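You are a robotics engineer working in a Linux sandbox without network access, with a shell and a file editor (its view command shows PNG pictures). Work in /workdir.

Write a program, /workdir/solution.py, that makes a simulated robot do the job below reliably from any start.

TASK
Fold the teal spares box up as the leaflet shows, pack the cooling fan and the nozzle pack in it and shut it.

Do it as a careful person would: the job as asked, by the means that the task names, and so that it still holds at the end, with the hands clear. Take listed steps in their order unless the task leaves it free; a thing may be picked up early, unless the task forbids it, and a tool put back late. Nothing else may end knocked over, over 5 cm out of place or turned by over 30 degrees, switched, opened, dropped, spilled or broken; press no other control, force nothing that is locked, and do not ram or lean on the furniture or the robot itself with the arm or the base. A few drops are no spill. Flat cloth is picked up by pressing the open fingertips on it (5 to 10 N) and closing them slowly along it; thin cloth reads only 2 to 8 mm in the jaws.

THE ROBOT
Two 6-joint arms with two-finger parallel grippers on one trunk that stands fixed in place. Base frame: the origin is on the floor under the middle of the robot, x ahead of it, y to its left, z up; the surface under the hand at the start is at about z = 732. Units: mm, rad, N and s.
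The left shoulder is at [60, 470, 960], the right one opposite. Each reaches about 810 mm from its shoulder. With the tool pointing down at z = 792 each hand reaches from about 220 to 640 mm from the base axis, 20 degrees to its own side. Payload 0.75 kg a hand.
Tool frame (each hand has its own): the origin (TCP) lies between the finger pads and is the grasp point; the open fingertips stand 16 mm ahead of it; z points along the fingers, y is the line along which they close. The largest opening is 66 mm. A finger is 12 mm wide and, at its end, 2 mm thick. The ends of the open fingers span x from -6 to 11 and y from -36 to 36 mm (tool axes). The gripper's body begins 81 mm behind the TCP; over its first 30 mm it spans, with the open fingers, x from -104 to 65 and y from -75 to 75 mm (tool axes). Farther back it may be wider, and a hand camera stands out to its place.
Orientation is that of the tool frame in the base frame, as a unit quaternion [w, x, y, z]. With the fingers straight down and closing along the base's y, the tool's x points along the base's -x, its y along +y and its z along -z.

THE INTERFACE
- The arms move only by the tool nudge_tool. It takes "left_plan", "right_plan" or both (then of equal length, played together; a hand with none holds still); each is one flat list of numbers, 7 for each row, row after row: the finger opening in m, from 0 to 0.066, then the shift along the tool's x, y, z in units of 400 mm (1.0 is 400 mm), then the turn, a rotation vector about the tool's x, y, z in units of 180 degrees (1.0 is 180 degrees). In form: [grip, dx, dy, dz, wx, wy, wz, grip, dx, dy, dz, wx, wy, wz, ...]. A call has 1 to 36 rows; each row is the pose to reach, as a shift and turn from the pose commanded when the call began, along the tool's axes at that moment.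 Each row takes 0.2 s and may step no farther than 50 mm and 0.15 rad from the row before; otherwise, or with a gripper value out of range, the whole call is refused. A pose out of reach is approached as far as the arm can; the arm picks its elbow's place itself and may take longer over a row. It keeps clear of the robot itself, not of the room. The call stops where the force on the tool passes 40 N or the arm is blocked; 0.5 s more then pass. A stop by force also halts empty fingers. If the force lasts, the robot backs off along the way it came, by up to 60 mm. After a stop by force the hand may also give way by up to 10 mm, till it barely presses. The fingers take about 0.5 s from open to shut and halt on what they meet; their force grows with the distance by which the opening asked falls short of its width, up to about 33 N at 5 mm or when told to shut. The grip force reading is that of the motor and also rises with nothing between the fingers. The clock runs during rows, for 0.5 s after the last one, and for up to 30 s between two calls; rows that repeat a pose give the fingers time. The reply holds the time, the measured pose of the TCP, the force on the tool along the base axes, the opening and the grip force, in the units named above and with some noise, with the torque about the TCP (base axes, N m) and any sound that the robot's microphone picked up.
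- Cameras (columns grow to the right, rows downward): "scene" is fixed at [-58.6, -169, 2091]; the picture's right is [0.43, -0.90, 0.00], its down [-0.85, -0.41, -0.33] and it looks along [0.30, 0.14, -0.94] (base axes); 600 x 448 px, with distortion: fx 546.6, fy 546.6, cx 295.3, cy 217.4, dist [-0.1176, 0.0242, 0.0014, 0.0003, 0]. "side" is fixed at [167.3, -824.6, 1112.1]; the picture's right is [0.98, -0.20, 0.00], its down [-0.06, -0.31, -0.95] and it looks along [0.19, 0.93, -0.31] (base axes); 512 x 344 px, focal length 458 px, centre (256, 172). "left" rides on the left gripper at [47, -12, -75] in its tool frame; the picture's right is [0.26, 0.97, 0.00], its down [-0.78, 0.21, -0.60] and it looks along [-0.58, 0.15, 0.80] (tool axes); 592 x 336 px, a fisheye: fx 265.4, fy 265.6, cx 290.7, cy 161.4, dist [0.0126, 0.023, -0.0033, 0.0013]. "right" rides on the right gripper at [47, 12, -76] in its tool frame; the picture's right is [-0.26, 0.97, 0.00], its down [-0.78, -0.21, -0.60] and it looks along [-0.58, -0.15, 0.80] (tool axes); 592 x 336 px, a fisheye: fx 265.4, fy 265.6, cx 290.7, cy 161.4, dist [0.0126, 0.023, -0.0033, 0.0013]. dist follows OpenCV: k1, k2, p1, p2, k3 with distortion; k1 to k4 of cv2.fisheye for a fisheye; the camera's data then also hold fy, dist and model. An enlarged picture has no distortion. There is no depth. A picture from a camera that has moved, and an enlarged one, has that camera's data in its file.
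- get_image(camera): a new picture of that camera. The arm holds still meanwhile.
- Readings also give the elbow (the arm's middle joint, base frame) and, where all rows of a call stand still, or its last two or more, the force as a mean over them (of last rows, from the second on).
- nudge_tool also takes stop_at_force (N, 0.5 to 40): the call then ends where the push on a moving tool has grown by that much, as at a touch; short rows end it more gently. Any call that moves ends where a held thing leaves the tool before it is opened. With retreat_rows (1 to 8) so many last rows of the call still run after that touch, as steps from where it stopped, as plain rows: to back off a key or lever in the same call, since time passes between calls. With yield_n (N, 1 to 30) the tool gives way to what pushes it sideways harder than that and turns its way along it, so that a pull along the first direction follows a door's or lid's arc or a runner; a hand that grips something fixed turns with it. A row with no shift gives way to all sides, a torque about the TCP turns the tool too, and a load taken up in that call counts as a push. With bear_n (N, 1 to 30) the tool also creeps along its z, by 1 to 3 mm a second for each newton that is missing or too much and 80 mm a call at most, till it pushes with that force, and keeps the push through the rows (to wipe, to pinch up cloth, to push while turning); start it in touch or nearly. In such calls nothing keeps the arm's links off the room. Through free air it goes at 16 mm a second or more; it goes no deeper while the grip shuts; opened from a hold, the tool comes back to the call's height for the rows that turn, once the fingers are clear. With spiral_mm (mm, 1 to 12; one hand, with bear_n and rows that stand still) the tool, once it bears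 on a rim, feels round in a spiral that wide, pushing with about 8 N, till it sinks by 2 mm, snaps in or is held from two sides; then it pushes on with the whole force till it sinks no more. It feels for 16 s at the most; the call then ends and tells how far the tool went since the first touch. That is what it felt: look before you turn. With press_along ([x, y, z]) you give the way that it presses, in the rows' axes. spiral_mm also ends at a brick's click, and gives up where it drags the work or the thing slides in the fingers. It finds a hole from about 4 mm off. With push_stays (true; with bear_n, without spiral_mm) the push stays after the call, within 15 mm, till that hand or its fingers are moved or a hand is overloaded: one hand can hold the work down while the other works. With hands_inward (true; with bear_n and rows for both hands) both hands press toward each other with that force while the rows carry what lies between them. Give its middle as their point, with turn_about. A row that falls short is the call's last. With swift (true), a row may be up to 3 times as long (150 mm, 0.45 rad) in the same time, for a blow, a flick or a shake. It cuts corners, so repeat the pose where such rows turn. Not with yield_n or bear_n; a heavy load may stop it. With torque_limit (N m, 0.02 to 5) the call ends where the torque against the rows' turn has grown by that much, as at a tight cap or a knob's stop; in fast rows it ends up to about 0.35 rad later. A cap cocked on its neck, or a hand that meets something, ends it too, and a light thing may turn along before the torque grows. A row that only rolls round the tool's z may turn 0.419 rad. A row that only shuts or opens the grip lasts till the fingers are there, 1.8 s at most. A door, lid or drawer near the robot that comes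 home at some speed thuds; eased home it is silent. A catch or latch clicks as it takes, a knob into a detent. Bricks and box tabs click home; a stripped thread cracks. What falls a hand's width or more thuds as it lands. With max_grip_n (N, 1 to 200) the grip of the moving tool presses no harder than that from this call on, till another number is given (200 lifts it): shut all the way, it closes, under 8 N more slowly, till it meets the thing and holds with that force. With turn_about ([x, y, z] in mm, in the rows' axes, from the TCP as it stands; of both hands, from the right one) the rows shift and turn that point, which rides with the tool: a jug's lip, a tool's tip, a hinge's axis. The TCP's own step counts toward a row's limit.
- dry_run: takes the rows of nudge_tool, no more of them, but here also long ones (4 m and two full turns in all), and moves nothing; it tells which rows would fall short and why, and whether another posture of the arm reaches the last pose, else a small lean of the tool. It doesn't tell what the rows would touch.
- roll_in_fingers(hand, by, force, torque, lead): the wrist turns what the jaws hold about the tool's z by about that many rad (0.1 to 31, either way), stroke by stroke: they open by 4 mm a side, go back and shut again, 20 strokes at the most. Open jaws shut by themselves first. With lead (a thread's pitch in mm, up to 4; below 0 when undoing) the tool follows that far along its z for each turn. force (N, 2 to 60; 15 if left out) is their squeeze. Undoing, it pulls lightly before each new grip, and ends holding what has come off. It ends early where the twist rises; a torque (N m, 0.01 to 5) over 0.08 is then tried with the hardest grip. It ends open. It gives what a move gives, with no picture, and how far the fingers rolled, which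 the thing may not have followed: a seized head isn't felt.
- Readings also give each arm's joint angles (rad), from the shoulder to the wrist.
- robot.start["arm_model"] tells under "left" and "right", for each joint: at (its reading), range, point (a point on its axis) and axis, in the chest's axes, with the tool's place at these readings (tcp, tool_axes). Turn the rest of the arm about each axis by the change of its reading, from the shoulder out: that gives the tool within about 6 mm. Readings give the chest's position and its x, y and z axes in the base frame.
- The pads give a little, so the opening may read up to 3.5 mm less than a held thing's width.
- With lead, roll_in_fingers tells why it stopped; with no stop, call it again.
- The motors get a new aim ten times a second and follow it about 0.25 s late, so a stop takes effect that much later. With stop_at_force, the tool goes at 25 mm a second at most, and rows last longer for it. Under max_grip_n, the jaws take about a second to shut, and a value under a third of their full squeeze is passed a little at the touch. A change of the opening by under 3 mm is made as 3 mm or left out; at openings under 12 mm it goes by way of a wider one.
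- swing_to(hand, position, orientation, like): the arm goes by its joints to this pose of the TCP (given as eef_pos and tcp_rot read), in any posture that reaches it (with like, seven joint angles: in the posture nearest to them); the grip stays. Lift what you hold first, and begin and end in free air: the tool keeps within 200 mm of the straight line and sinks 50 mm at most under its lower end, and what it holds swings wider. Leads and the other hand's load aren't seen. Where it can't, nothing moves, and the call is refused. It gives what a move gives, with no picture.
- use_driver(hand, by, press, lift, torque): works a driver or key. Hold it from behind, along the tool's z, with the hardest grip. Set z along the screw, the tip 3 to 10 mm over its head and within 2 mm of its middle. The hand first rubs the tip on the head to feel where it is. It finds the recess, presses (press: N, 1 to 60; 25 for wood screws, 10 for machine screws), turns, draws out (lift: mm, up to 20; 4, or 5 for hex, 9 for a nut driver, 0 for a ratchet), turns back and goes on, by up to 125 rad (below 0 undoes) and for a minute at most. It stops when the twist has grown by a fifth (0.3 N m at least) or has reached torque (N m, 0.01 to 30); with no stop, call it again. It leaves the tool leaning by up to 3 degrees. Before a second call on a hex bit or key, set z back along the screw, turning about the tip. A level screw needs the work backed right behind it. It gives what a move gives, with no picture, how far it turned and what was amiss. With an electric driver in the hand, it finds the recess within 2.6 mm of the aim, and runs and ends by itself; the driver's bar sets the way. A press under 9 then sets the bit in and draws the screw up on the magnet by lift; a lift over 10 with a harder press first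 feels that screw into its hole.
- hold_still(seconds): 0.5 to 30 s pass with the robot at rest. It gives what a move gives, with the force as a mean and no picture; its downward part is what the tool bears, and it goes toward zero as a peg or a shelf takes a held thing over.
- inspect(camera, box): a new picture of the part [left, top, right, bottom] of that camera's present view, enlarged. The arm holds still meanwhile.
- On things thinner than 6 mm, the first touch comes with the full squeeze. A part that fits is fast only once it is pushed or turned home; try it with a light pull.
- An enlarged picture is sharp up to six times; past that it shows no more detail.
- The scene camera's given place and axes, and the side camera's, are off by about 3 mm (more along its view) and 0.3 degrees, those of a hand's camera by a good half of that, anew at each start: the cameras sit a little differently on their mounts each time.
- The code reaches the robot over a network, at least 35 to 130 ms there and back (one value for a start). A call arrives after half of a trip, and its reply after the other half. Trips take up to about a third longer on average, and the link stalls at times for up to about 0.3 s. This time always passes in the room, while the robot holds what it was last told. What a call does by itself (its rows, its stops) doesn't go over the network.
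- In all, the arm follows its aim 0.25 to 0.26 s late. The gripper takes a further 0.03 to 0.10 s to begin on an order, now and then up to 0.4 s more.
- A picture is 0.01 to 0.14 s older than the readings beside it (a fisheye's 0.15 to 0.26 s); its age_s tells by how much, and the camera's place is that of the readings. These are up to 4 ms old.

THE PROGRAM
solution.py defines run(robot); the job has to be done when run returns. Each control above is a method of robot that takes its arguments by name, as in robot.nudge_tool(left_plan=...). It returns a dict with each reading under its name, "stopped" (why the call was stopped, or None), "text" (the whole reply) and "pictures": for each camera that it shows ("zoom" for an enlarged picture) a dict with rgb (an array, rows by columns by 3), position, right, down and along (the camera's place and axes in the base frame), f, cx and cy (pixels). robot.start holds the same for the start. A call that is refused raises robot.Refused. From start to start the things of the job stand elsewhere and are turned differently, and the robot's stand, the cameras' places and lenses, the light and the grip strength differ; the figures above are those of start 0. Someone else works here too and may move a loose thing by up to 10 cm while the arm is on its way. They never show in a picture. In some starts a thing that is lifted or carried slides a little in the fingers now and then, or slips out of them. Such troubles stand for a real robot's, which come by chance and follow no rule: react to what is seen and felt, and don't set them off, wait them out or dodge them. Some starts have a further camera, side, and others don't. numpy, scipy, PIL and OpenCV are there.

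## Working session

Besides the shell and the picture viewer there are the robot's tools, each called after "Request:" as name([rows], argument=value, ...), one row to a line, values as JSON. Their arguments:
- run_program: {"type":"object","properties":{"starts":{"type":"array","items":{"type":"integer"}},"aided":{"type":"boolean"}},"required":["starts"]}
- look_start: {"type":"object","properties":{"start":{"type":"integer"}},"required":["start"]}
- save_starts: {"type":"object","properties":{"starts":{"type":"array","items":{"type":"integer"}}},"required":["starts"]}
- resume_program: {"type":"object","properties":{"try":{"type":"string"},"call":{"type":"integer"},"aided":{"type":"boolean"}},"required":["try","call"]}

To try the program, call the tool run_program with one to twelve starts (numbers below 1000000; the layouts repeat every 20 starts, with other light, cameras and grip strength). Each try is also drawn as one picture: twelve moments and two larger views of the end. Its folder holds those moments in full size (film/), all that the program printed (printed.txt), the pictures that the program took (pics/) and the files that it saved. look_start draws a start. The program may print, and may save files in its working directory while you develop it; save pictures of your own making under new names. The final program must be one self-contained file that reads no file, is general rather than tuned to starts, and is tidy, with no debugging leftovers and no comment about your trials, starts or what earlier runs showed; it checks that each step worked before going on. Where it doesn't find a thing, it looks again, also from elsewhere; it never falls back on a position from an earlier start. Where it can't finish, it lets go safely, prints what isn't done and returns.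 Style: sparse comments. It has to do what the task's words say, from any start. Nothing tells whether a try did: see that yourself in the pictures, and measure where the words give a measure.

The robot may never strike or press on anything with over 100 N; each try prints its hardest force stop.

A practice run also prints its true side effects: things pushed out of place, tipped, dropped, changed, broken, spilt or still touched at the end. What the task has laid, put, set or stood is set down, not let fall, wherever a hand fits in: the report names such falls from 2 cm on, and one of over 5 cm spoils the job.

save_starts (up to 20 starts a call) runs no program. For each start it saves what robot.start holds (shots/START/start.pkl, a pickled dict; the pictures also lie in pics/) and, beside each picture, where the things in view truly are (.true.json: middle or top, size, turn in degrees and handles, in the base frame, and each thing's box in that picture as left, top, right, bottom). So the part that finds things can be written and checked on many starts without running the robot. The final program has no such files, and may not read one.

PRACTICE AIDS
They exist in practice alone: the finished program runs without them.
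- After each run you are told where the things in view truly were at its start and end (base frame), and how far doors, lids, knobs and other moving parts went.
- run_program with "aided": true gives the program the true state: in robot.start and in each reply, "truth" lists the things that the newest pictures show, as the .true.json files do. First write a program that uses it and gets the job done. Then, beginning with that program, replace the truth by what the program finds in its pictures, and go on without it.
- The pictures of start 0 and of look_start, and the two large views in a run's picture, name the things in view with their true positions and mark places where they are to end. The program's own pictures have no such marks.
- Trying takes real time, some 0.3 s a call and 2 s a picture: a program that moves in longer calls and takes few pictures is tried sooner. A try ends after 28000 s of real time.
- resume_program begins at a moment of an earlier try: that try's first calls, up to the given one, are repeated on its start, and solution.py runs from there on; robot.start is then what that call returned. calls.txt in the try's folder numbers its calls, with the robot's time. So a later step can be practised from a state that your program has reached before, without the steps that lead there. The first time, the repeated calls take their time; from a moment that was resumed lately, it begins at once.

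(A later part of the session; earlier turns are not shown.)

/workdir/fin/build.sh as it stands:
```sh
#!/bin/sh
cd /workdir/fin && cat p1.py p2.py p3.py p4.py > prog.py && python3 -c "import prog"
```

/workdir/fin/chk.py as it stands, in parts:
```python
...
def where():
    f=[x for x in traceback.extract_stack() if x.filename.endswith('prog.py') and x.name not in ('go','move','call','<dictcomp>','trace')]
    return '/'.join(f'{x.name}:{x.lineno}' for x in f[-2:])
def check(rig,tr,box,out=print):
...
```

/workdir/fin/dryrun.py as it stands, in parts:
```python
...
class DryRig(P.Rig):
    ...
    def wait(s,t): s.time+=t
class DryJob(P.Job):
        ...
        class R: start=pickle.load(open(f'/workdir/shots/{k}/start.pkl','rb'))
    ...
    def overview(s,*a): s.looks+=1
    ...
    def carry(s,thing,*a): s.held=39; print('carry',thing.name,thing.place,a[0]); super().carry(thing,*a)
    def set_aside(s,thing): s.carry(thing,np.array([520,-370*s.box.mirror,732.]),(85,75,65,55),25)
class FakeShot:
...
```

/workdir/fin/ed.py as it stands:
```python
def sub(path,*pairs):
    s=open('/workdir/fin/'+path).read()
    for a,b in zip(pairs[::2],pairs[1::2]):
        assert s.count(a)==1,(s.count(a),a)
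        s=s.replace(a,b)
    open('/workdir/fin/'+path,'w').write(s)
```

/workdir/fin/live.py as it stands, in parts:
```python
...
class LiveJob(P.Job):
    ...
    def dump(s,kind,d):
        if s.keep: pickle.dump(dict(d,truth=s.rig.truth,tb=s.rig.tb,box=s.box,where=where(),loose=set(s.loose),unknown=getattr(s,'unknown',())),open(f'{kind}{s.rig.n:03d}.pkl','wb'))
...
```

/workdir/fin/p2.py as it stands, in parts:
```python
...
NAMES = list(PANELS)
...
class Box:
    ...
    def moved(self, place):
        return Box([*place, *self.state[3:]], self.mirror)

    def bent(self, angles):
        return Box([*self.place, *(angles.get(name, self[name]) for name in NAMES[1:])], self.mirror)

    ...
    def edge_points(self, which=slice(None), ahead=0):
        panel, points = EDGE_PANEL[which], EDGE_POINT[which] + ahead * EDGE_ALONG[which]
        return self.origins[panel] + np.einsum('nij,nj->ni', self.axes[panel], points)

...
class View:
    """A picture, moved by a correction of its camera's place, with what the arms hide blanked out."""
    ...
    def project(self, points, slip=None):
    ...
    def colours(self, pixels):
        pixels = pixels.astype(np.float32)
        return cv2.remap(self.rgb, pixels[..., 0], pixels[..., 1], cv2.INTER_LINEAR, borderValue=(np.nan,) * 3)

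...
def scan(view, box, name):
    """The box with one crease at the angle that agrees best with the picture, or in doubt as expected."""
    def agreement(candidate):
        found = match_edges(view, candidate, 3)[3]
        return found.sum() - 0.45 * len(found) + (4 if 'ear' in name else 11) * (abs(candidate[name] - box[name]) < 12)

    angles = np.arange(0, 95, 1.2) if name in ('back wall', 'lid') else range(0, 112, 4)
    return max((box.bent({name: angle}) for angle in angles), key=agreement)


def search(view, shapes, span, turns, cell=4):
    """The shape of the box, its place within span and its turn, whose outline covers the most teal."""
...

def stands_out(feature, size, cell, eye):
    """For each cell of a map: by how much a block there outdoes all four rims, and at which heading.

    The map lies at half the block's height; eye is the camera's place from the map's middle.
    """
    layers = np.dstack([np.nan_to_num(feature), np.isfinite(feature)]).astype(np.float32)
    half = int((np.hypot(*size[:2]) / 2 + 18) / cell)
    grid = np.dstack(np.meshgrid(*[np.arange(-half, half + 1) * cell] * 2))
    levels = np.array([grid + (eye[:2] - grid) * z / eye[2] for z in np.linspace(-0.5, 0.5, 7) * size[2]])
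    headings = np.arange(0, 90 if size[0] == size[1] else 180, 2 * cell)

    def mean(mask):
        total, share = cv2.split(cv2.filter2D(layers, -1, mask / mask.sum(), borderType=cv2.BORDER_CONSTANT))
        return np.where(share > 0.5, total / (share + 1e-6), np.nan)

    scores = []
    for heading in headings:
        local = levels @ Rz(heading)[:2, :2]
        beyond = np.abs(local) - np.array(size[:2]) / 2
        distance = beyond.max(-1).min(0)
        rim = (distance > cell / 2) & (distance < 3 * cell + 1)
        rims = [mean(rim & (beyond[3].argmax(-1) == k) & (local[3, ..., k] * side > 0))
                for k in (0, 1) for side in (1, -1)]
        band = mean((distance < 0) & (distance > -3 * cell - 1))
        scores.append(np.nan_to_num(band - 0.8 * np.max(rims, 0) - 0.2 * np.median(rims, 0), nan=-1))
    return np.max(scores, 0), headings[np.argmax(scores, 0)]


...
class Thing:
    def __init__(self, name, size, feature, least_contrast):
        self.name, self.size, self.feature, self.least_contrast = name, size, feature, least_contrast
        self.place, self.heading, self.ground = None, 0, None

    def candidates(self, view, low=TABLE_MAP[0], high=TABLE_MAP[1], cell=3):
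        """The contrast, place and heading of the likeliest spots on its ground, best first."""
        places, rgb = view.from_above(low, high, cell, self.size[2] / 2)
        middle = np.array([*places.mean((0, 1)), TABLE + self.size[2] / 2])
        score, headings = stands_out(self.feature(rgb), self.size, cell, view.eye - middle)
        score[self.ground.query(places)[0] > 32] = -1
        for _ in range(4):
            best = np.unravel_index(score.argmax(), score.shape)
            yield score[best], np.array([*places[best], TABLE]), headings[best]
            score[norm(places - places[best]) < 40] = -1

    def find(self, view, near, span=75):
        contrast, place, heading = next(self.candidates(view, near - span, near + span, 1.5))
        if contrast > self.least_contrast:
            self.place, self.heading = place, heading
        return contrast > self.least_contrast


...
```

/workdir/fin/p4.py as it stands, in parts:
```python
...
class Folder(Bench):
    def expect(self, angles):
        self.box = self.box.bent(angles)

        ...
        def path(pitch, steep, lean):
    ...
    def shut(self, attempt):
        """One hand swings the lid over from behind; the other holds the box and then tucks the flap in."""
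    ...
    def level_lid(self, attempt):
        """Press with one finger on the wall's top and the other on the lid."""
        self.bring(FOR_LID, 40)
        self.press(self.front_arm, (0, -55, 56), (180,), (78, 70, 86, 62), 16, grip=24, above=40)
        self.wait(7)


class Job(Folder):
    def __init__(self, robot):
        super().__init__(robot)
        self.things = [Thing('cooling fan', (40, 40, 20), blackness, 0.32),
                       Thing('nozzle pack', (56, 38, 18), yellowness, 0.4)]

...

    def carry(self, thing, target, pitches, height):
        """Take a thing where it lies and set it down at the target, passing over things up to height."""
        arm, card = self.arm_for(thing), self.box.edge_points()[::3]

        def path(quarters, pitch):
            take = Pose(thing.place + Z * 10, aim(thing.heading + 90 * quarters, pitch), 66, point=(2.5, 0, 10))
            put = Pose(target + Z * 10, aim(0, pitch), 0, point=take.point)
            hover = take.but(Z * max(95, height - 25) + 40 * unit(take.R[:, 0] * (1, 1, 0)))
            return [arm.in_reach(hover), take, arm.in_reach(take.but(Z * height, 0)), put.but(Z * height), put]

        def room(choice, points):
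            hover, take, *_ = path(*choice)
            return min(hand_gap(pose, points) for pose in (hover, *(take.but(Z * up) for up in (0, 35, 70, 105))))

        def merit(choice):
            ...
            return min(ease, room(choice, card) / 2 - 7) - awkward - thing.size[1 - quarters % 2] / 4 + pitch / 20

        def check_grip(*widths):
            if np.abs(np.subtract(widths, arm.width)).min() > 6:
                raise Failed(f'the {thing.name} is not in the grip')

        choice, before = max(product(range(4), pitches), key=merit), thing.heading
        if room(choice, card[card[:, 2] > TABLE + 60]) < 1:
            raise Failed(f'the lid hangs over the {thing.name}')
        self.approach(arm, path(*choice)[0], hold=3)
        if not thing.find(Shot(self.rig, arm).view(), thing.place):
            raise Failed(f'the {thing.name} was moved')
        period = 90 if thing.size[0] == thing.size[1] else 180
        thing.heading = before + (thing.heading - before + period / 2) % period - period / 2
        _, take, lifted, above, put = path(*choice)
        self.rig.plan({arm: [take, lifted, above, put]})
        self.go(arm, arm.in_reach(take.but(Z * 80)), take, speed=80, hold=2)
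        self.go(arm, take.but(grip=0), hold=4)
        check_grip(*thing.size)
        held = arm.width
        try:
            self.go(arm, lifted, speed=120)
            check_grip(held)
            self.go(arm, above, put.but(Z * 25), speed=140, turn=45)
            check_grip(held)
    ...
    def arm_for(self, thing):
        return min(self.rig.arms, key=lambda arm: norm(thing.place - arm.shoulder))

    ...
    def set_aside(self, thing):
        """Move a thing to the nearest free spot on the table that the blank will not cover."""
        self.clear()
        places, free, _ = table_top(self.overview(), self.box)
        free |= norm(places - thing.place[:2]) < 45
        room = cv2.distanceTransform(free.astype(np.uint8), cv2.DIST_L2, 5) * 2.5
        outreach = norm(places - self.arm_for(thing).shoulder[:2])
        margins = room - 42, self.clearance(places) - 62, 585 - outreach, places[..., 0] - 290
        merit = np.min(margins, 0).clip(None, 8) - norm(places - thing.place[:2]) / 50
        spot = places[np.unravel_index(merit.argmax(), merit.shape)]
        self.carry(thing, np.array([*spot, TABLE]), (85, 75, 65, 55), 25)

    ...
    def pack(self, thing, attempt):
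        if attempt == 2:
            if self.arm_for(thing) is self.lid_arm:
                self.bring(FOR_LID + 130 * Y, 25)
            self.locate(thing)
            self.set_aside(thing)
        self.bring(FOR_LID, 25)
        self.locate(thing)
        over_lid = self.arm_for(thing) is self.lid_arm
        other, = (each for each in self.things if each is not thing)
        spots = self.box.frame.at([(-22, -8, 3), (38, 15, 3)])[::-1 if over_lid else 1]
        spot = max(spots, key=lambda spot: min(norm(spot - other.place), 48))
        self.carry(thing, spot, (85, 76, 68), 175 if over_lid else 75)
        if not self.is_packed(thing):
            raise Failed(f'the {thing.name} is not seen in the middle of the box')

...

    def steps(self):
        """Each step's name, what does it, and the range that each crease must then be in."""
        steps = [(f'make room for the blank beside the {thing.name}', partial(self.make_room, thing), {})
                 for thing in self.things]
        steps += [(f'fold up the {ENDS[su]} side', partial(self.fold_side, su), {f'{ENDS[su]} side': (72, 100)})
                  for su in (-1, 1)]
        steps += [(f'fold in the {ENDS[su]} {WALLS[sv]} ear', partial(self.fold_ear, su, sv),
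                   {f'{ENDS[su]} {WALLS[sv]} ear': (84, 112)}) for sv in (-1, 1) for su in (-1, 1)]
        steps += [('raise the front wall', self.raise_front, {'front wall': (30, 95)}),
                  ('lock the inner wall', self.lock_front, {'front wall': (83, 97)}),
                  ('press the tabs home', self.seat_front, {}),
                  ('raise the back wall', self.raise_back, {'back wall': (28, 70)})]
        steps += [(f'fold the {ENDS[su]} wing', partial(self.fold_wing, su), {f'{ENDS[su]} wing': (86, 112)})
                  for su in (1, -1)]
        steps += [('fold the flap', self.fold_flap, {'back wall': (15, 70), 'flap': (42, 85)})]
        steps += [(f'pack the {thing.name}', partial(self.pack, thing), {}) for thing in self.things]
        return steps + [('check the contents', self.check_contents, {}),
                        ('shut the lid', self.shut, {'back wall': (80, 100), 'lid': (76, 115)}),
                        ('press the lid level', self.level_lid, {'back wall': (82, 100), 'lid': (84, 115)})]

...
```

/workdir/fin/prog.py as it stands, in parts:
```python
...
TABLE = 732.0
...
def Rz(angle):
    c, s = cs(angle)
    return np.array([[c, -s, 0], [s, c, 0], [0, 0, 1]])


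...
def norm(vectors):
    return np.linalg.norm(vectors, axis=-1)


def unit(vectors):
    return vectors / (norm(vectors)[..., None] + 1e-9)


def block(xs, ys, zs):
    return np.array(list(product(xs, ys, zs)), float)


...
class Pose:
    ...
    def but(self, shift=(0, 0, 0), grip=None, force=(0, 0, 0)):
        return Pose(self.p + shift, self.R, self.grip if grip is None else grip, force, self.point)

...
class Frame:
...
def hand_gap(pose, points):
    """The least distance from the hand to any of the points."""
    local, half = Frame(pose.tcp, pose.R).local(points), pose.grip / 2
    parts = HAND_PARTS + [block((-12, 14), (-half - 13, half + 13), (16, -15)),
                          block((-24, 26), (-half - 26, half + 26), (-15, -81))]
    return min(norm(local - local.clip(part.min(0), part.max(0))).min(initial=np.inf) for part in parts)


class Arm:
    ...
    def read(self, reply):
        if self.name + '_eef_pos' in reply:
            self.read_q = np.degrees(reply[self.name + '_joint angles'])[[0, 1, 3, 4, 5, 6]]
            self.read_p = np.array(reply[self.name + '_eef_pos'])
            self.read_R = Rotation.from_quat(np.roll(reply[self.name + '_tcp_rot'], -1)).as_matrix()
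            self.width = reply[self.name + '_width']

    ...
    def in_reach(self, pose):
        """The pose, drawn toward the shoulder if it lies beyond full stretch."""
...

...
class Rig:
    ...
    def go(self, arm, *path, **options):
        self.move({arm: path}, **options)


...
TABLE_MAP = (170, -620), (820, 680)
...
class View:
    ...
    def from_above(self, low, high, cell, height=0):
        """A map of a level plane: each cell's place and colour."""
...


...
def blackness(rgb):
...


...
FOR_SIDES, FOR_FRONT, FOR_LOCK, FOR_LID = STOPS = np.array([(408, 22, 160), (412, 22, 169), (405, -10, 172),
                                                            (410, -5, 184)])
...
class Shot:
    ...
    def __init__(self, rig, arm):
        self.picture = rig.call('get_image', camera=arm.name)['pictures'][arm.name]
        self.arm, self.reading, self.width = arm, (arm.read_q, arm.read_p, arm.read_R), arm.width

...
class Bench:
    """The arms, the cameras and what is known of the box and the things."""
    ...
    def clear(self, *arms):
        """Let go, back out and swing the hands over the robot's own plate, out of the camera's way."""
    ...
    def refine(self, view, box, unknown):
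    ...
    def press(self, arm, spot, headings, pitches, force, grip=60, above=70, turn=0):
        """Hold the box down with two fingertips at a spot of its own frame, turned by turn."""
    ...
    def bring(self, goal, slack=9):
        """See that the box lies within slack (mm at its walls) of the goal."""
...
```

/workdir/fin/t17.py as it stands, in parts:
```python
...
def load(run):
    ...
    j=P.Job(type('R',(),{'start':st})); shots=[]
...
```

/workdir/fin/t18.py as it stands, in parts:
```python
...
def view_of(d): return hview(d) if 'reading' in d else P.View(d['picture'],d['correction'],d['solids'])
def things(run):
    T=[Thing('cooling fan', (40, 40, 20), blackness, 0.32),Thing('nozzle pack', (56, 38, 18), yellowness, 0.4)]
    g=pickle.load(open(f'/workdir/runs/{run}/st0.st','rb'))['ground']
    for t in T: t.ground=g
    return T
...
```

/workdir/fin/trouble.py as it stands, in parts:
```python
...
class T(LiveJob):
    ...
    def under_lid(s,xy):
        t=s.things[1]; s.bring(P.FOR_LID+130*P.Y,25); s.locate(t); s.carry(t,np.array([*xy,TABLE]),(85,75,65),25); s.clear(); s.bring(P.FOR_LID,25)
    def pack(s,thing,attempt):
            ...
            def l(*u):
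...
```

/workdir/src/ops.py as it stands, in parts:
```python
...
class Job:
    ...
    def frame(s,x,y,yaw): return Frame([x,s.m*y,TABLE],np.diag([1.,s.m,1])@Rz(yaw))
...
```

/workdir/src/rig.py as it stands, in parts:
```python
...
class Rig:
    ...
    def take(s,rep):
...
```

View /workdir/tmp/t18.png

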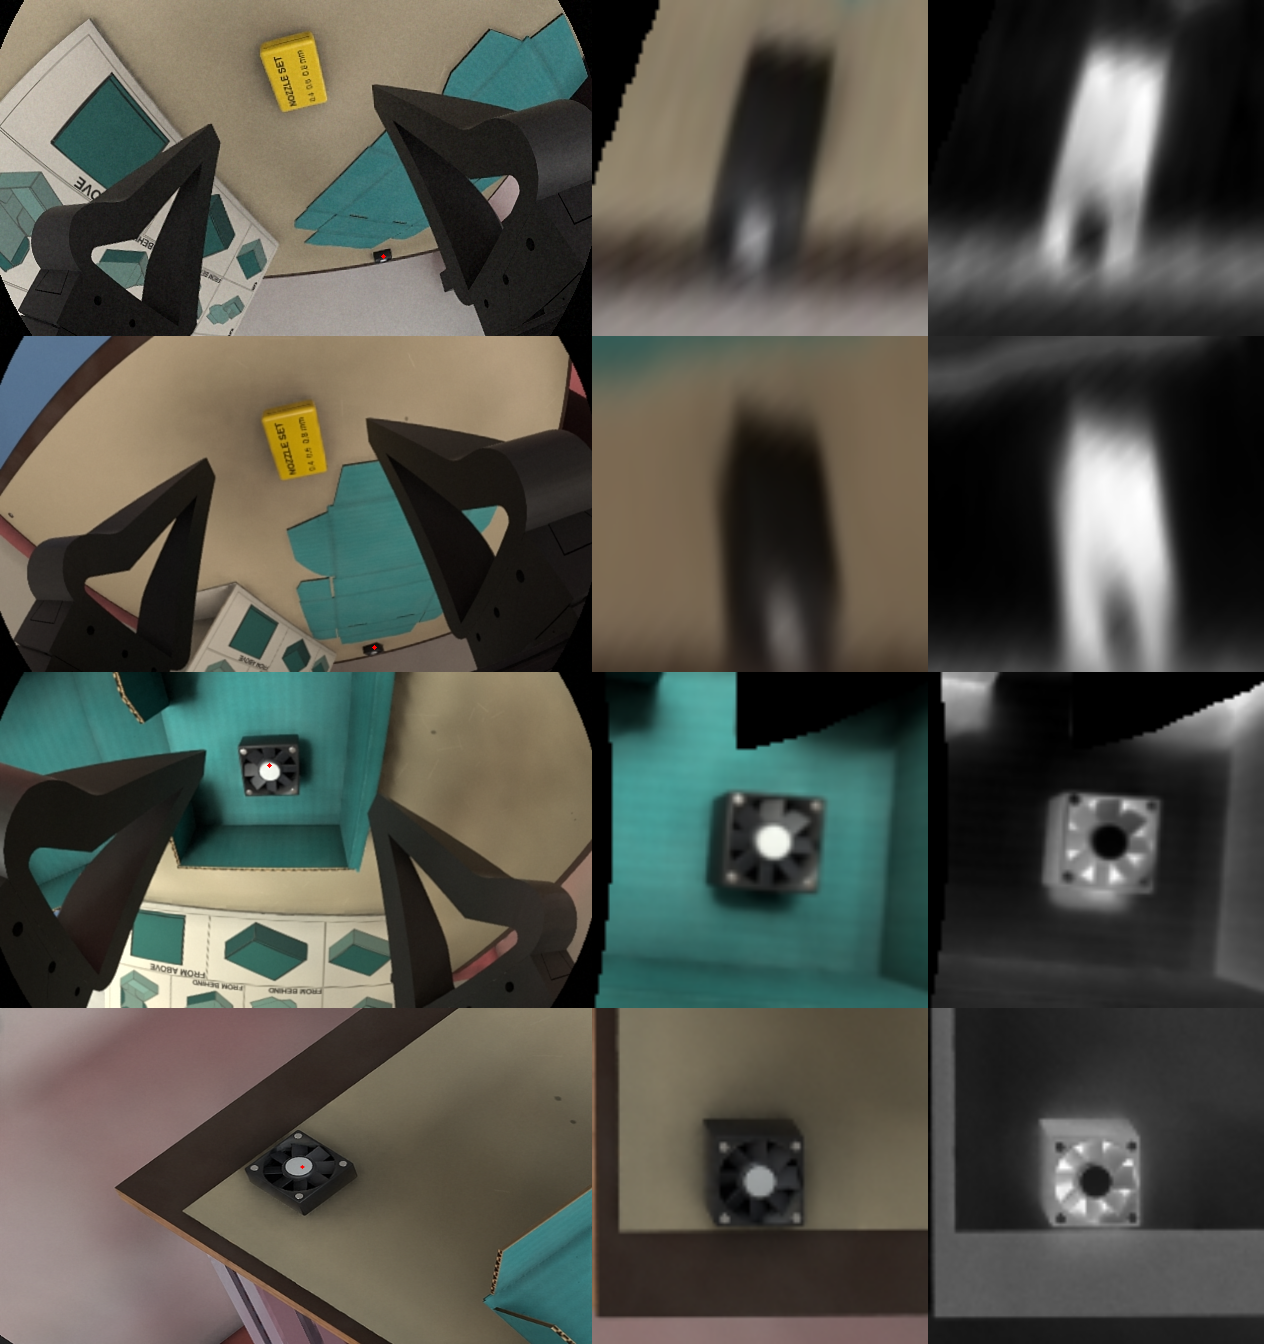

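```bash
cd /workdir/fin; cat > t22.py <<'EOF'
from t18 import *
from multiprocessing import Pool
def parts(feature, size, cell, eye):
    layers = np.dstack([np.nan_to_num(feature), np.isfinite(feature)]).astype(np.float32)
    half = int((np.hypot(*size[:2]) / 2 + 18) / cell)
    grid = np.dstack(np.meshgrid(*[np.arange(-half, half + 1) * cell] * 2))
    levels = np.array([grid + (eye[:2] - grid) * z / eye[2] for z in np.linspace(-0.5, 0.5, 7) * size[2]])
    headings = np.arange(0, 90 if size[0] == size[1] else 180, 2 * cell)
    def mean(mask):
        total, share = cv2.split(cv2.filter2D(layers, -1, mask / mask.sum(), borderType=cv2.BORDER_CONSTANT))
        return np.where(share > 0.5, total / (share + 1e-6), np.nan)
    out=[]
    for heading in headings:
        local = levels @ Rz(heading)[:2, :2]
        beyond = np.abs(local) - np.array(size[:2]) / 2
        distance = beyond.max(-1).min(0)
        rim = (distance > cell / 2) & (distance < 3 * cell + 1)
        rims = [mean(rim & (beyond[3].argmax(-1) == k) & (local[3, ..., k] * side > 0)) for k in (0, 1) for side in (1, -1)]
        band = mean((distance < 0) & (distance > -3 * cell - 1))
        g=lambda at,r: mean(np.exp(-(norm(np.abs(local[-1])-at)/r)**2))
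        out.append([band - 0.8 * np.max(rims, 0) - 0.2 * np.median(rims, 0), band-g(0,4), band-g(16,1.8), g(16,5)-g(16,1.8)])
    return np.array(out),headings
W=[(0,0,0),(.5,0,0),(.3,.3,0),(.3,.6,0),(.3,0,1),(.3,0,2)]
def one(a):
    run,name,kind=a[:3]
    d=pickle.load(open(f'/workdir/runs/{run}/{name}','rb'))
    tr={x['name']:x for x in d['truth'] or []}.get('cooling fan'); t=things(run)[0]
    v=view_of(d); p=np.array([*tr['centre'][:2],TABLE])
    if kind=='carry' and norm(v.eye-p)>330: return
    if kind=='views': low,high,cell=*TABLE_MAP,3
    elif kind=='is_packed': c=d['box'].frame.origin; low,high,cell=c-100,c+100,1.5
    else: low,high,cell=p-75,p+75,1.5
    places,rgb=v.from_above(low,high,cell,10); mid=np.array([*places.mean((0,1)),TABLE+10])
    S,H=parts(blackness(rgb),t.size,cell,v.eye-mid); off=t.ground.query(places)[0]>32
    dist=norm(places-p[:2]); out=[]
    for w in W:
        s=np.nan_to_num(S[:,0],nan=-1)+sum(k*np.nan_to_num(S[:,i+1]).clip(0,1) for i,k in enumerate(w)); sc,h=s.max(0),H[s.argmax(0)]; sc[off]=-1
        a=np.where(dist<20,sc,-9); b=np.unravel_index(a.argmax(),a.shape)
        out+=[[a.max(),sc[dist>25].max(),*(places[b]-p[:2]),(h[b]-tr['yaw']+45)%90-45]]
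    return (run,name,kind,np.round(out,2))
if __name__=='__main__':
    R0=pickle.load(open('/workdir/tmp/t21.pkl','rb'))
    with Pool(2) as p: R=[r for r in p.map(one,R0,5) if r]
    pickle.dump(R,open('/workdir/tmp/t22.pkl','wb'))
    for kind in sorted({r[2] for r in R}):
        B=np.array([r[3] for r in R if r[2]==kind]); print(kind,len(B))
        for i,w in enumerate(W):
            A=B[:,i]; print('  ',w,'true min',A[:,0].min(),'false max',np.sort(A[:,1])[-4:],'margin',np.sort(A[:,0]-A[:,1])[:3].round(2),'pos',A[:,2:4].std(0).round(1),'head',A[:,4].mean().round(1),A[:,4].std().round(1),np.sort(np.abs(A[:,4]))[-3:])
EOF
time python3 t22.py
```

```text
carry 30
   (0, 0, 0) true min 0.27 false max [0.19 0.2  0.24 0.53] margin [-0.26  0.14  0.18] pos [3.4 3.1] head -7.9 13.2 [39. 39. 44.]
   (0.5, 0, 0) true min 0.77 false max [0.39 0.39 0.39 0.53] margin [0.24 0.46 0.49] pos [3.2 3. ] head -6.8 11.9 [33. 36. 44.]
   (0.3, 0.3, 0) true min 0.57 false max [0.32 0.33 0.37 0.56] margin [0.01 0.39 0.42] pos [3.3 3. ] head -5.8 13.6 [39. 39. 44.]
   (0.3, 0.6, 0) true min 0.62 false max [0.39 0.41 0.48 0.63] margin [-0.01  0.4   0.45] pos [3.4 3.1] head -5.4 13.2 [39. 39. 44.]
   (0.3, 0, 1) true min 0.57 false max [0.31 0.33 0.37 0.53] margin [0.04 0.39 0.49] pos [3.4 3.2] head -5.0 13.4 [36. 39. 44.]
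   (0.3, 0, 2) true min 0.8 false max [0.44 0.49 0.51 0.68] margin [0.12 0.6  0.64] pos [3.5 3. ] head -0.3 1.0 [2. 2. 2.]
is_packed 77
   (0, 0, 0) true min 0.37 false max [0.56 0.56 0.7  0.76] margin [-0.39 -0.07 -0.06] pos [3.8 2.9] head -1.2 13.8 [43. 44. 44.]
   (0.5, 0, 0) true min 0.85 false max [0.75 0.75 0.75 0.76] margin [0.09 0.28 0.28] pos [3.6 2.8] head 2.0 13.5 [43. 43. 43.]
   (0.3, 0.3, 0) true min 0.65 false max [0.59 0.6  0.71 0.85] margin [-0.2   0.24  0.24] pos [3.3 3. ] head -1.4 14.1 [43. 43. 43.]
   (0.3, 0.6, 0) true min 0.69 false max [0.64 0.64 0.73 0.94] margin [-0.25  0.28  0.3 ] pos [3.6 2.7] head -0.1 14.9 [43. 43. 44.]
   (0.3, 0, 1) true min 0.74 false max [0.6  0.61 0.7  0.78] margin [-0.04  0.26  0.34] pos [3.6 2.6] head -0.7 1.0 [2. 2. 5.]
   (0.3, 0, 2) true min 1.15 false max [0.76 0.76 0.84 0.93] margin [0.32 0.34 0.68] pos [3.6 2.5] head -0.5 0.9 [2. 2. 2.]
locate 55
   (0, 0, 0) true min 0.36 false max [0.24 0.41 0.47 0.79] margin [-0.4   0.12  0.15] pos [4.1 3.7] head -3.0 8.5 [24. 27. 43.]
   (0.5, 0, 0) true min 0.85 false max [0.44 0.44 0.47 0.79] margin [0.1  0.5  0.54] pos [4.  3.5] head -2.4 8.7 [27. 33. 43.]
   (0.3, 0.3, 0) true min 0.69 false max [0.38 0.41 0.47 0.88] margin [-0.19  0.42  0.44] pos [3.9 3.3] head -2.1 7.6 [12. 33. 43.]
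   (0.3, 0.6, 0) true min 0.79 false max [0.44 0.44 0.47 0.96] margin [-0.17  0.47  0.51] pos [3.9 3. ] head 1.5 7.6 [ 2. 40. 41.]
   (0.3, 0, 1) true min 0.79 false max [0.37 0.41 0.47 0.79] margin [0.   0.43 0.55] pos [3.9 3.1] head 0.5 5.8 [ 2. 11. 41.]
   (0.3, 0, 2) true min 1.17 false max [0.51 0.51 0.52 0.87] margin [0.43 0.72 0.76] pos [3.8 2.9] head -0.1 0.9 [2. 2. 2.]
views 138
   (0, 0, 0) true min 0.28 false max [0.53 0.64 0.72 0.73] margin [-0.36 -0.15 -0.04] pos [4.4 3.3] head -1.6 12.4 [42. 42. 44.]
   (0.5, 0, 0) true min 0.78 false max [0.56 0.67 0.72 0.73] margin [0.11 0.21 0.24] pos [4.2 3.1] head 0.3 11.3 [42. 42. 42.]
   (0.3, 0.3, 0) true min 0.63 false max [0.59 0.74 0.75 0.76] margin [-0.11  0.13  0.17] pos [4.2 3.2] head -0.7 14.8 [42. 42. 44.]
   (0.3, 0.6, 0) true min 0.72 false max [0.67 0.81 0.82 0.86] margin [-0.14  0.17  0.22] pos [4.  3.3] head -0.6 23.0 [44. 44. 44.]
   (0.3, 0, 1) true min 0.61 false max [0.55 0.69 0.72 0.73] margin [-0.08  0.11  0.17] pos [4.3 3.2] head -1.6 12.9 [42. 42. 44.]
   (0.3, 0, 2) true min 0.7 false max [0.66 0.72 0.73 0.8 ] margin [-0.1   0.22  0.23] pos [4.4 3.4] head 0.1 17.1 [43. 43. 45.]
real	3m14.073s
user	6m15.503s
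sys	0m2.706s
```

```bash
cd /workdir/fin; python3 - <<'EOF'
from ed import sub
sub('p2.py',
'''def stands_out(feature, size, cell, eye):
    """For each cell of a map: by how much a block there outdoes all four rims, and at which heading.

    The map lies at half the block's height; eye is the camera's place from the map's middle.
    """''',
'''def stands_out(feature, size, marks, cell, eye):
    """For each cell of a map: by how much a block there outdoes all four rims, and at which heading.

    The map lies at half the block's height; eye is the camera's place from the map's middle.
    Marks are light spots on the block's top: their distance from both its axes, radius and weight.
    """''',
'''        scores.append(np.nan_to_num(band - 0.8 * np.max(rims, 0) - 0.2 * np.median(rims, 0), nan=-1))
''',
'''        score = np.nan_to_num(band - 0.8 * np.max(rims, 0) - 0.2 * np.median(rims, 0), nan=-1)
        for offset, radius, weight in marks:
            spots = np.exp(-(norm(np.abs(local[-1]) - offset) / radius)**2)
            score += weight * np.nan_to_num(mean(spots**0.13) - mean(spots)).clip(0, 1)
        scores.append(score)
''',
'''    def __init__(self, name, size, feature, least_contrast):
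        self.name, self.size, self.feature, self.least_contrast = name, size, feature, least_contrast
''','''    def __init__(self, name, size, feature, least_contrast, marks=()):
        self.name, self.size, self.marks = name, size, marks
        self.feature, self.least_contrast = feature, least_contrast
''',
'stands_out(self.feature(rgb), self.size, cell,','stands_out(self.feature(rgb), self.size, self.marks, cell,')
sub('p4.py',"Thing('cooling fan', (40, 40, 20), blackness, 0.32)","Thing('cooling fan', (40, 40, 20), blackness, 0.65, [(0, 4, 0.6), (16, 1.8, 2.2)])")
EOF
./build.sh; sed -i "s/blackness, 0.32)/blackness, 0.65, [(0, 4, 0.6), (16, 1.8, 2.2)])/" t18.py
cat > t23.py <<'EOF'
from t18 import *
from multiprocessing import Pool
def one(a):
    f,k=a
    d=pickle.load(open(f,'rb')); w=d['where']; run=f.split('/')[-2]; last=w.split('/')[-1].split(':')[0]
    if last not in ('locate','is_packed','carry','views'): return
    try: t=things(run)[k]
    except Exception: return
    tr={x['name']:x for x in d['truth'] or []}.get(t.name)
    if not tr or tr['centre'][2]>750 or t.ground is None: return
    v=view_of(d); p=np.array([*tr['centre'][:2],TABLE])
    if last=='carry' and norm(v.eye-p)>330: return
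    if not np.isfinite(v.colours(v.project(p+P.block((-30,30),(-30,30),(10,)))[None])).all(): return
    if last=='views': C=list(t.candidates(v))
    elif last=='is_packed':
        c=d['box'].frame.origin
        if norm(c-p)>80: return
        C=list(t.candidates(v,c-100,c+100,1.5))
    else: C=list(t.candidates(v,p-75,p+75,1.5))
    T=[c for c in C if norm(c[1]-p)<20]; F=[c for c in C if norm(c[1]-p)>=20]; per=180 if k else 90
    if not T: return (run,os.path.basename(f),last,k,-1,F[0][0],0,0,0)
    return (run,os.path.basename(f),last,k,T[0][0],F[0][0],*(T[0][1]-p)[:2],(T[0][2]-tr['yaw']+per/2)%per-per/2)
if __name__=='__main__':
    fs=sorted(f for r in sys.argv[1:] for f in glob.glob(f'/workdir/runs/{r}_*/[sh]*.pkl'))
    with Pool(2) as p: R=[r for r in p.map(one,[(f,k) for f in fs for k in (0,1)],20) if r]
    pickle.dump(R,open('/workdir/tmp/t23.pkl','wb'))
    for k in (0,1):
      for kind in sorted({r[2] for r in R}):
        S=[r for r in R if r[2]==kind and r[3]==k]; A=np.array([r[4:] for r in S]).round(2)
        print(k,kind,len(A),'true min',np.sort(A[:,0])[:3],'false max',np.sort(A[:,1])[-3:],'margin',np.sort(A[:,0]-A[:,1])[:3].round(2),'pos',A[:,2:4].std(0).round(1),'head',A[:,4].std().round(1),np.sort(np.abs(A[:,4]))[-3:],S[(A[:,0]-A[:,1]).argmin()][:2],S[np.abs(A[:,4]).argmax()][:2])
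EOF
time python3 t23.py 064 072
```

```text
0 carry 33 true min [1.02 1.2  1.27] false max [0.3  0.33 0.7 ] margin [0.32 0.9  1.03] pos [3.4 3.7] head 1.0 [2. 2. 2.] ('072_start217', 'h435.pkl') ('064_start203', 'h350.pkl')
0 is_packed 77 true min [1.46 1.48 1.49] false max [0.79 0.8  0.89] margin [0.6  0.97 0.98] pos [3.6 2.4] head 0.9 [2. 2. 2.] ('072_start217', 's358.pkl') ('064_start204', 's354.pkl')
0 locate 56 true min [1.49 1.5  1.57] false max [0.45 0.49 0.49] margin [1.01 1.04 1.16] pos [3.9 2.9] head 0.9 [2. 2. 2.] ('072_start217', 's361.pkl') ('064_start204', 's341.pkl')
0 views 140 true min [0.86 0.89 0.9 ] false max [0.69 0.72 0.73] margin [0.25 0.39 0.39] pos [4.6 3.3] head 21.4 [45. 45. 45.] ('072_start217', 's432.pkl') ('064_start205', 's037.pkl')
1 carry 33 true min [0.83 0.84 0.85] false max [0.06 0.09 0.15] margin [0.78 0.84 0.86] pos [3.9 4.4] head 1.3 [2. 3. 3.] ('072_start218', 'h338.pkl') ('064_start200', 'h366.pkl')
1 is_packed 56 true min [1.05 1.05 1.05] false max [0.17 0.17 0.17] margin [0.97 0.97 0.97] pos [3.7 2. ] head 1.2 [2. 2. 2.] ('064_start206', 's371.pkl') ('064_start203', 's377.pkl')
1 locate 63 true min [0.64 0.64 0.64] false max [0.11 0.11 0.11] margin [0.62 0.63 0.63] pos [3.8 3.4] head 1.6 [3. 3. 3.] ('064_start204', 's357.pkl') ('064_start206', 's041.pkl')
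1 views 138 true min [0.55 0.56 0.56] false max [0.33 0.34 0.37] margin [0.21 0.28 0.28] pos [4.  3.2] head 4.4 [13. 13. 15.] ('072_start211', 's003.pkl') ('072_start214', 's003.pkl')
real	6m15.780s
user	12m11.648s
sys	0m3.303s
```

```bash
cd /workdir/fin; python3 - <<'EOF'
from ed import sub
sub('p4.py',"blackness, 0.65,","blackness, 0.8,",
'''    def carry(self, thing, target, pitches, height):
        """Take a thing where it lies and set it down at the target, passing over things up to height."""
        arm, card = self.arm_for(thing), self.box.edge_points()[::3]
''','''    def carry(self, thing, target, pitches):
        """Take a thing where it lies and set it down at the target, passing low over any card on the way."""
        arm, card = self.arm_for(thing), self.box.edge_points()[::3]
        passed = cKDTree(np.linspace(thing.place, target, 20)[:, :2]).query(card[:, :2])[0] < 110
        height = card[passed, 2].max(initial=TABLE + 3) - TABLE + 22
        rise = max(95, height - 25)
''',
'''            hover = take.but(Z * max(95, height - 25) + 40 * unit(take.R[:, 0] * (1, 1, 0)))
''','''            hover = take.but(take.R[:, 2] * rise / take.R[2, 2] + 35 * unit(take.R[:, 0] * (1, 1, 0)))
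''',
'''            return min(hand_gap(pose, points) for pose in (hover, *(take.but(Z * up) for up in (0, 35, 70, 105))))
''','''            return min(hand_gap(pose, points) for pose in (hover, *(take.but(Z * up) for up in range(0, 150, 35))))
''',
"self.go(arm, arm.in_reach(take.but(Z * 80)), take, speed=80, hold=2)","self.go(arm, arm.in_reach(take.but(Z * (rise - 15))), take, speed=80, hold=2)",
"(85, 75, 65, 55), 25)","(85, 75, 65, 55))",
"if attempt == 2:\n            if self.arm_for","if attempt in (2, 4):\n            if self.arm_for",
"self.carry(thing, spot, (85, 76, 68), 175 if over_lid else 75)","self.carry(thing, spot, (85, 76, 68))",
'''        over_lid = self.arm_for(thing) is self.lid_arm
''','',
"[::-1 if over_lid else 1]","[::-1 if self.arm_for(thing) is self.lid_arm else 1]",
'''        self.bring(FOR_LID, 40)
        self.press(self.front_arm, (0, -55, 56), (180,), (78, 70, 86, 62), 16, grip=24, above=40)
        self.wait(7)
''','''        self.bring(FOR_LID, 40)
        self.loose.clear()
        self.press(self.front_arm, (0, -55, 56), (180,), (78, 70, 86, 62), 16, grip=24, above=40)
        self.wait(7)
        self.expect({'back wall': 88, 'lid': 92})
''')
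sub('p2.py','''    angles = np.arange(0, 95, 1.2) if name in ('back wall', 'lid') else range(0, 112, 4)
''','''    # The back wall stays upright only while the lid is far enough down for its wings to hold it.
    least = max(2 * box['back wall'] - 130, 0) if name == 'lid' else 0
    angles = np.arange(least, 95, 1.2) if name in ('back wall', 'lid') else range(0, 112, 4)
''')
sub('dryrun.py',"(85,75,65,55),25)","(85,75,65,55))")
sub('trouble.py',"(85,75,65),25)","(85,75,65))")
EOF
./build.sh; sed -i "s/blackness, 0.65,/blackness, 0.8,/" t18.py; cat chk.py; cat > t24.py <<'EOF'
from t18 import *
from multiprocessing import Pool
def one(run):
    log=open(f'/workdir/runs/{run}/log.txt').read().split('\n'); out=[]
    import re
    st=[int(re.search(r'call (\d+)',l)[1]) for l in log if l.startswith('STEP') and 'shut the lid' in l]
    if not st: return out
    for f in sorted(glob.glob(f'/workdir/runs/{run}/s[0-9]*.pkl')):
        if int(os.path.basename(f)[1:4])<st[0]: continue
        d=pickle.load(open(f,'rb'))
        if 'take_stock' not in d['where'] or 'look:805' not in d['where'] and d['where'].split('/')[-1]!=first.setdefault(run,d['where'].split('/')[-1]): continue
        b=P.Bench.__new__(P.Bench); b.loose={'back wall','lid'}; v=view_of(d)
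        s,box=b.refine(v,d['box'].bent({'back wall':88,'lid':91}),('back wall','lid'))
        out.append(f"{run} {os.path.basename(f)} sup {s:.2f} bw {box['back wall']:.0f} lid {box['lid']:.0f} true {d['tb']['back wall']:.0f} {d['tb']['lid']:.0f}")
    return out
first={}
if __name__=='__main__':
    runs=sorted(os.path.basename(f) for r in sys.argv[1:] for f in glob.glob(f'/workdir/runs/{r}_*'))
    with Pool(2) as p:
        for o in p.imap(one,runs): print(*o,sep='\n')
EOF
time python3 t24.py 059 060 064 072
```

```text
import sys,pickle,traceback; sys.path[:0]=['/workdir/fin','/workdir/src']
import numpy as np, prog as P
from prog import Z,TABLE,norm
from dev import body,gap,_solid
np.set_printoptions(precision=1,suppress=True,linewidth=200)
_c={}
def boxbody(box):
    o={}
    for n,org,R in zip(P.NAMES,box.origins,box.axes):
        if n not in _c: _c[n]=_solid(np.array([(u,v,z) for u,v in P.PANELS[n][2] for z in (-1.5,1.5)],float),8)
        V,E=_c[n]; N=E[:,:3]@R.T; o[n]=(V@R.T+org,np.c_[N,E[:,3]-N@org])
    return o
def where():
    f=[x for x in traceback.extract_stack() if x.filename.endswith('prog.py') and x.name not in ('go','move','call','<dictcomp>','trace')]
    return '/'.join(f'{x.name}:{x.lineno}' for x in f[-2:])
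def check(rig,tr,box,out=print):
    n=len(next(iter(tr.values()))); w={}; bb=boxbody(box) if box is not None else None
    def up(k,v,what=''):
        if v<w.get(k,(1e9,))[0]: w[k]=(v,what)
    for k in sorted({*range(0,n,2),n-1}):
        bd={}
        for a in rig.arms:
            pose,q=tr[a][k][:2] if a in tr else (a.goal,a.goal_q); bd[a.name]=b=body(a.name,np.radians(q),max(pose.grip,0))
            if a not in tr: continue
            up('reach',a.spare_reach(pose),a.name); up('lim',a.joint_room(q),str(q.round())); up('q5',abs(q[4]))
            for nm,(V,E) in b.items():
                up('plate',np.maximum(V[:,0]-178,V[:,2]-833).min(),nm); up('leaf',((595-V[:,0])*0.82+(V[:,2]-732)*0.57).min(),nm)
                if nm[0]!='f': up('table',V[:,2].min()-732,nm)
            if bb: up('box',*gap({m:v for m,v in b.items() if m[0]!='f'},bb))
        up('hands',*gap(bd['left'],bd['right']))
    lim=dict(reach=12,lim=5,q5=12,plate=18,leaf=10,table=15,hands=15,box=6)
    bad={k:f'{v[0]:.0f} {v[1]}' for k,v in w.items() if v[0]<lim[k]}
    if bad: out('TIGHT',where(),bad)












064_start200 s383.pkl sup 0.60 bw 6 lid 43 true 32 0
064_start200 s404.pkl sup 0.84 bw 88 lid 90 true 88 90
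064_start200 s412.pkl sup 0.76 bw 88 lid 94 true 88 92
064_start201 s414.pkl sup 0.62 bw 84 lid 91 true 32 0
064_start201 s435.pkl sup 0.68 bw 89 lid 89 true 88 88
064_start201 s447.pkl sup 0.66 bw 89 lid 89 true 88 92
064_start202 s359.pkl sup 0.48 bw 98 lid 88 true 32 0
064_start202 s380.pkl sup 0.79 bw 88 lid 93 true 88 88
064_start202 s388.pkl sup 0.76 bw 89 lid 93 true 88 92
064_start203 s383.pkl sup 0.60 bw 92 lid 96 true 31 -1
064_start203 s404.pkl sup 0.88 bw 88 lid 89 true 88 89
064_start203 s412.pkl sup 0.79 bw 88 lid 94 true 88 92
064_start204 s376.pkl sup 0.64 bw 101 lid 86 true 32 0
064_start204 s397.pkl sup 0.77 bw 89 lid 89 true 88 90
064_start204 s405.pkl sup 0.72 bw 89 lid 92 true 88 94
064_start205 s370.pkl sup 0.60 bw 98 lid 94 true 32 0
064_start205 s391.pkl sup 0.73 bw 88 lid 96 true 88 92
064_start205 s399.pkl sup 0.72 bw 88 lid 94 true 88 93
064_start206 s377.pkl sup 0.71 bw 74 lid 104 true 33 0
064_start206 s398.pkl sup 0.78 bw 88 lid 91 true 87 86
064_start206 s406.pkl sup 0.63 bw 89 lid 91 true 88 92
064_start207 s372.pkl sup 0.86 bw 21 lid 12 true 31 -0
064_start207 s393.pkl sup 0.67 bw 89 lid 85 true 88 91
064_start207 s403.pkl sup 0.65 bw 89 lid 85 true 88 93
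064_start208 s411.pkl sup 0.63 bw 74 lid 103 true 32 -0
064_start208 s432.pkl sup 0.71 bw 88 lid 92 true 88 91
064_start208 s440.pkl sup 0.73 bw 88 lid 91 true 88 93
064_start209 s385.pkl sup 0.75 bw 83 lid 93 true 32 0
064_start209 s406.pkl sup 0.75 bw 88 lid 88 true 88 90
064_start209 s414.pkl sup 0.75 bw 94 lid 91 true 88 92

072_start211 s390.pkl sup 0.84 bw 26 lid 6 true 32 0
072_start211 s411.pkl sup 0.65 bw 88 lid 83 true 88 87
072_start211 s421.pkl sup 0.63 bw 89 lid 86 true 88 95
072_start211 s422.pkl sup 0.91 bw 88 lid 92 true 88 95
072_start211 s431.pkl sup 0.63 bw 89 lid 86 true 88 95
072_start211 s439.pkl sup 0.63 bw 89 lid 86 true 88 95
072_start211 s446.pkl sup 0.64 bw 89 lid 87 true 88 95
072_start211 s453.pkl sup 0.63 bw 89 lid 86 true 88 95
072_start212 s367.pkl sup 0.50 bw 96 lid 95 true 32 0
072_start212 s388.pkl sup 0.71 bw 88 lid 89 true 88 89
072_start212 s396.pkl sup 0.76 bw 88 lid 89 true 88 92
072_start213 s360.pkl sup 0.91 bw 28 lid 2 true 32 -0
072_start213 s382.pkl sup 0.67 bw 89 lid 89 true 88 94
072_start213 s390.pkl sup 0.67 bw 89 lid 89 true 88 95
072_start214 s397.pkl sup 0.63 bw 99 lid 96 true 31 -1
072_start214 s418.pkl sup 0.83 bw 88 lid 87 true 88 88
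072_start214 s426.pkl sup 0.74 bw 88 lid 86 true 88 92
072_start215 s357.pkl sup 0.64 bw 100 lid 91 true 31 0
072_start215 s378.pkl sup 0.89 bw 88 lid 88 true 88 89
072_start215 s386.pkl sup 0.78 bw 88 lid 94 true 88 93


072_start218 s355.pkl sup 0.67 bw 100 lid 89 true 32 0
072_start218 s376.pkl sup 0.78 bw 89 lid 88 true 88 88
072_start218 s384.pkl sup 0.72 bw 89 lid 92 true 88 92
072_start219 s415.pkl sup 0.79 bw 97 lid 97 true 33 -0
072_start219 s436.pkl sup 0.72 bw 88 lid 89 true 88 91
072_start219 s444.pkl sup 0.72 bw 88 lid 89 true 88 93
real	3m53.164s
user	7m18.024s
sys	0m21.023s
```

```bash
cd /workdir/fin; cat > t25.py <<'EOF'
from t18 import *
from multiprocessing import Pool
def one(run):
    fs=sorted(glob.glob(f'/workdir/runs/{run}/s[0-9]*.pkl')); d=pickle.load(open(fs[-1],'rb'))
    if d['tb']['lid']<80: return None
    t=things(run)[1]; c=d['box'].frame.origin
    return round(float(next(t.candidates(view_of(d),c-100,c+100,1.5))[0]),2)
if __name__=='__main__':
    runs=sorted(os.path.basename(f) for r in sys.argv[1:] for f in glob.glob(f'/workdir/runs/{r}_*'))
    with Pool(2) as p: print(p.map(one,runs))
EOF
python3 t25.py 064 072; ls ../runs/060_start106 | head -30; cat ../runs/060_start106/log.txt | tail -3
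```

```text
[0.14, 0.17, 0.27, 0.28, 0.13, 0.15, 0.17, 0.16, 0.16, 0.22, None, 0.19, 0.27, 0.13, 0.33, 0.12, None, None, 0.2, 0.25]
calls.txt
film
film.png
h006.pkl
h008.pkl
h010.pkl
h012.pkl
h014.pkl
h016.pkl
h021.pkl
h023.pkl
h025.pkl
h027.pkl
h029.pkl
h031.pkl
h044.pkl
h348.pkl
h363.pkl
log.txt
pics
printed.txt
s003.pkl
s004.pkl
s019.pkl
s034.pkl
s035.pkl
s036.pkl
s037.pkl
s038.pkl
s039.pkl
   401 clear:761 [404.3  12.2 184.5]   F* e[1,-1,-2] f[0,0,-3] w24
LOOK 403 carry_out:1469 [405.9  12.1 184. ] sup 0.69 moved 1.0 cpu 5.1 {'bw': 89, 'lid': 93} ERR [ 1.7  0.1 -0.5] {'fbe': -4, 'nw': 3}
STEP 19 end call 403
```

```bash
cd /workdir/fin; python3 - <<'EOF'
from ed import sub
sub('p2.py','''    def find(self, view, near, span=75):
        contrast, place, heading = next(self.candidates(view, near - span, near + span, 1.5))
        if contrast > self.least_contrast:
            self.place, self.heading = place, heading
        return contrast > self.least_contrast
''','''    def find(self, view, near, span=75, margin=0):
        contrast, place, heading = next(self.candidates(view, near - span, near + span, 1.5))
        found = contrast > self.least_contrast + margin
        if found:
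            self.place, self.heading = place, heading
        return found
''')
sub('p4.py','''    def steps(self):
''','''    def cover(self, attempt):
        """Shut the lid; if the contents still show after that, find the shape in which the box stands open."""
        try:
            self.shut(attempt)
        finally:
            self.clear()
            middle = self.box.frame.origin
            view = self.overview(middle[None], 110)
            if any(thing.find(view, middle, 100, 0.3) for thing in self.things):
                shapes = [self.box.bent({'back wall': wall, 'lid': lid, 'flap': 57})
                          for wall, lid in product(range(30, 71, 10), range(0, 61, 10))]
                self.box = search(self.overview(), shapes, 40, (0,))

    def steps(self):
''',"('shut the lid', self.shut,","('shut the lid', self.cover,")
EOF
./build.sh; cat > t26.py <<'EOF'
from dryrun import *
import chk
from multiprocessing import Pool
S=pickle.load(open('/workdir/shots/1/start.pkl','rb'))
def cam(arm):
    pic=S['pictures'][arm.name]; a=P.Arm(arm.name,S); f0=P.Frame(a.read_p,a.read_R)
    f=P.Frame(arm.read_p,arm.read_R).sub(axes=a.read_R.T).sub(-a.read_p); return P.View(pic,f)
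class Shot:
    def __init__(s,rig,arm):
        v=cam(arm); t=rig.job.cur; px=v.project(t.place+P.block((-t.size[0]/2-7,t.size[0]/2+7),(-t.size[1]/2-7,t.size[1]/2+7),(0,20))@P.Rz(t.heading).T)
        rig.job.margin=min(px[:,1].min(),px[:,0].min(),592-px[:,0].max())
    def view(s): pass
P.Shot=Shot
def one(a,verbose=False):
    k,x,y,h,which=a
    DryRig.do_check=False
    j=DryJob(k); j.clear(); j.front_arm,j.lid_arm=j.rig.arms[::j.b0.mirror]
    j.box=j.b0.moved(P.FOR_LID).bent({**dict.fromkeys(P.NAMES[1:],90),'back wall':34,'lid':0,'flap':57})
    t=j.cur=j.things[which]; t.place=np.array([x,y,732.]); t.heading=h; j.held=39; j.carry=lambda *a:P.Job.carry(j,*a)
    j.things[1-which].place=np.array([400,900,732.]); notes=[]
    import dryrun; dryrun.check=lambda r,tr,b: chk.check(r,tr,b,lambda *m:notes.append(m)); DryRig.do_check=True
    try: j.pack(t,0)
    except P.Failed as f: return 'L' if 'lid hangs' in str(f) else 'R' if 'reach' in str(f) else '?'
    bad=[(n[1],k,v) for n in notes for k,v in n[2].items() if k in('box','plate','leaf','table') and float(v.split()[0])<3]
    if verbose: print(j.margin,bad)
    return 'X' if bad else 'v' if j.margin<0 else '.'
if __name__=='__main__':
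    with Pool(2) as p:
        for which,ys in ((1,range(-130,-440,-50)),(0,range(180,540,70))):
            for y in ys:
                print(y,*[''.join(p.map(one,[(1,x,y,h,which) for h in (0,35,75,140)])) for x in range(230,760,65)],flush=True)
EOF
time python3 t26.py
```

```text
-130 .X.X .LLL LLLL XXXL LLLL LLLL XXRX RRRR RRRR
-180 .X.X XXLL LLLL LLLL LLLL LLLL XXXX RRRR RRRR
-230 .X.X XXLL LLLL LLLL LLLL LLL. XXXX RRRR RRRR
-280 .X.X .LXX LLLL LLLL LLLL .LXX XXXX XXXX RRRR
-330 .X.X ..X. ..X. ..X. ..X. .... XXXX XXXR RRRR
-380 .X.X ..X. .... .... .... .... XXXX XXXX RRRR
-430 .X.X .X.. .... .... .... .... XXXX XXXX RRRR
180 XXXX .... .... .... .... .... XXXX RRRR RRRR
250 XXXX .... .... .... .... .... XXXX XRXX RRRR
320 XXXX .... .... .... .... .... XXXX XXXX RRRR
390 XXXX .... .... .... .... .... XXXX XXXX RRRR
460 XXXX .... .... .... .... .... XXXX XXXX RRRR
530 XRXX .... .... .... .... .... XXXX XXXX RRRR
real	1m59.405s
user	3m40.581s
sys	0m0.610s
```

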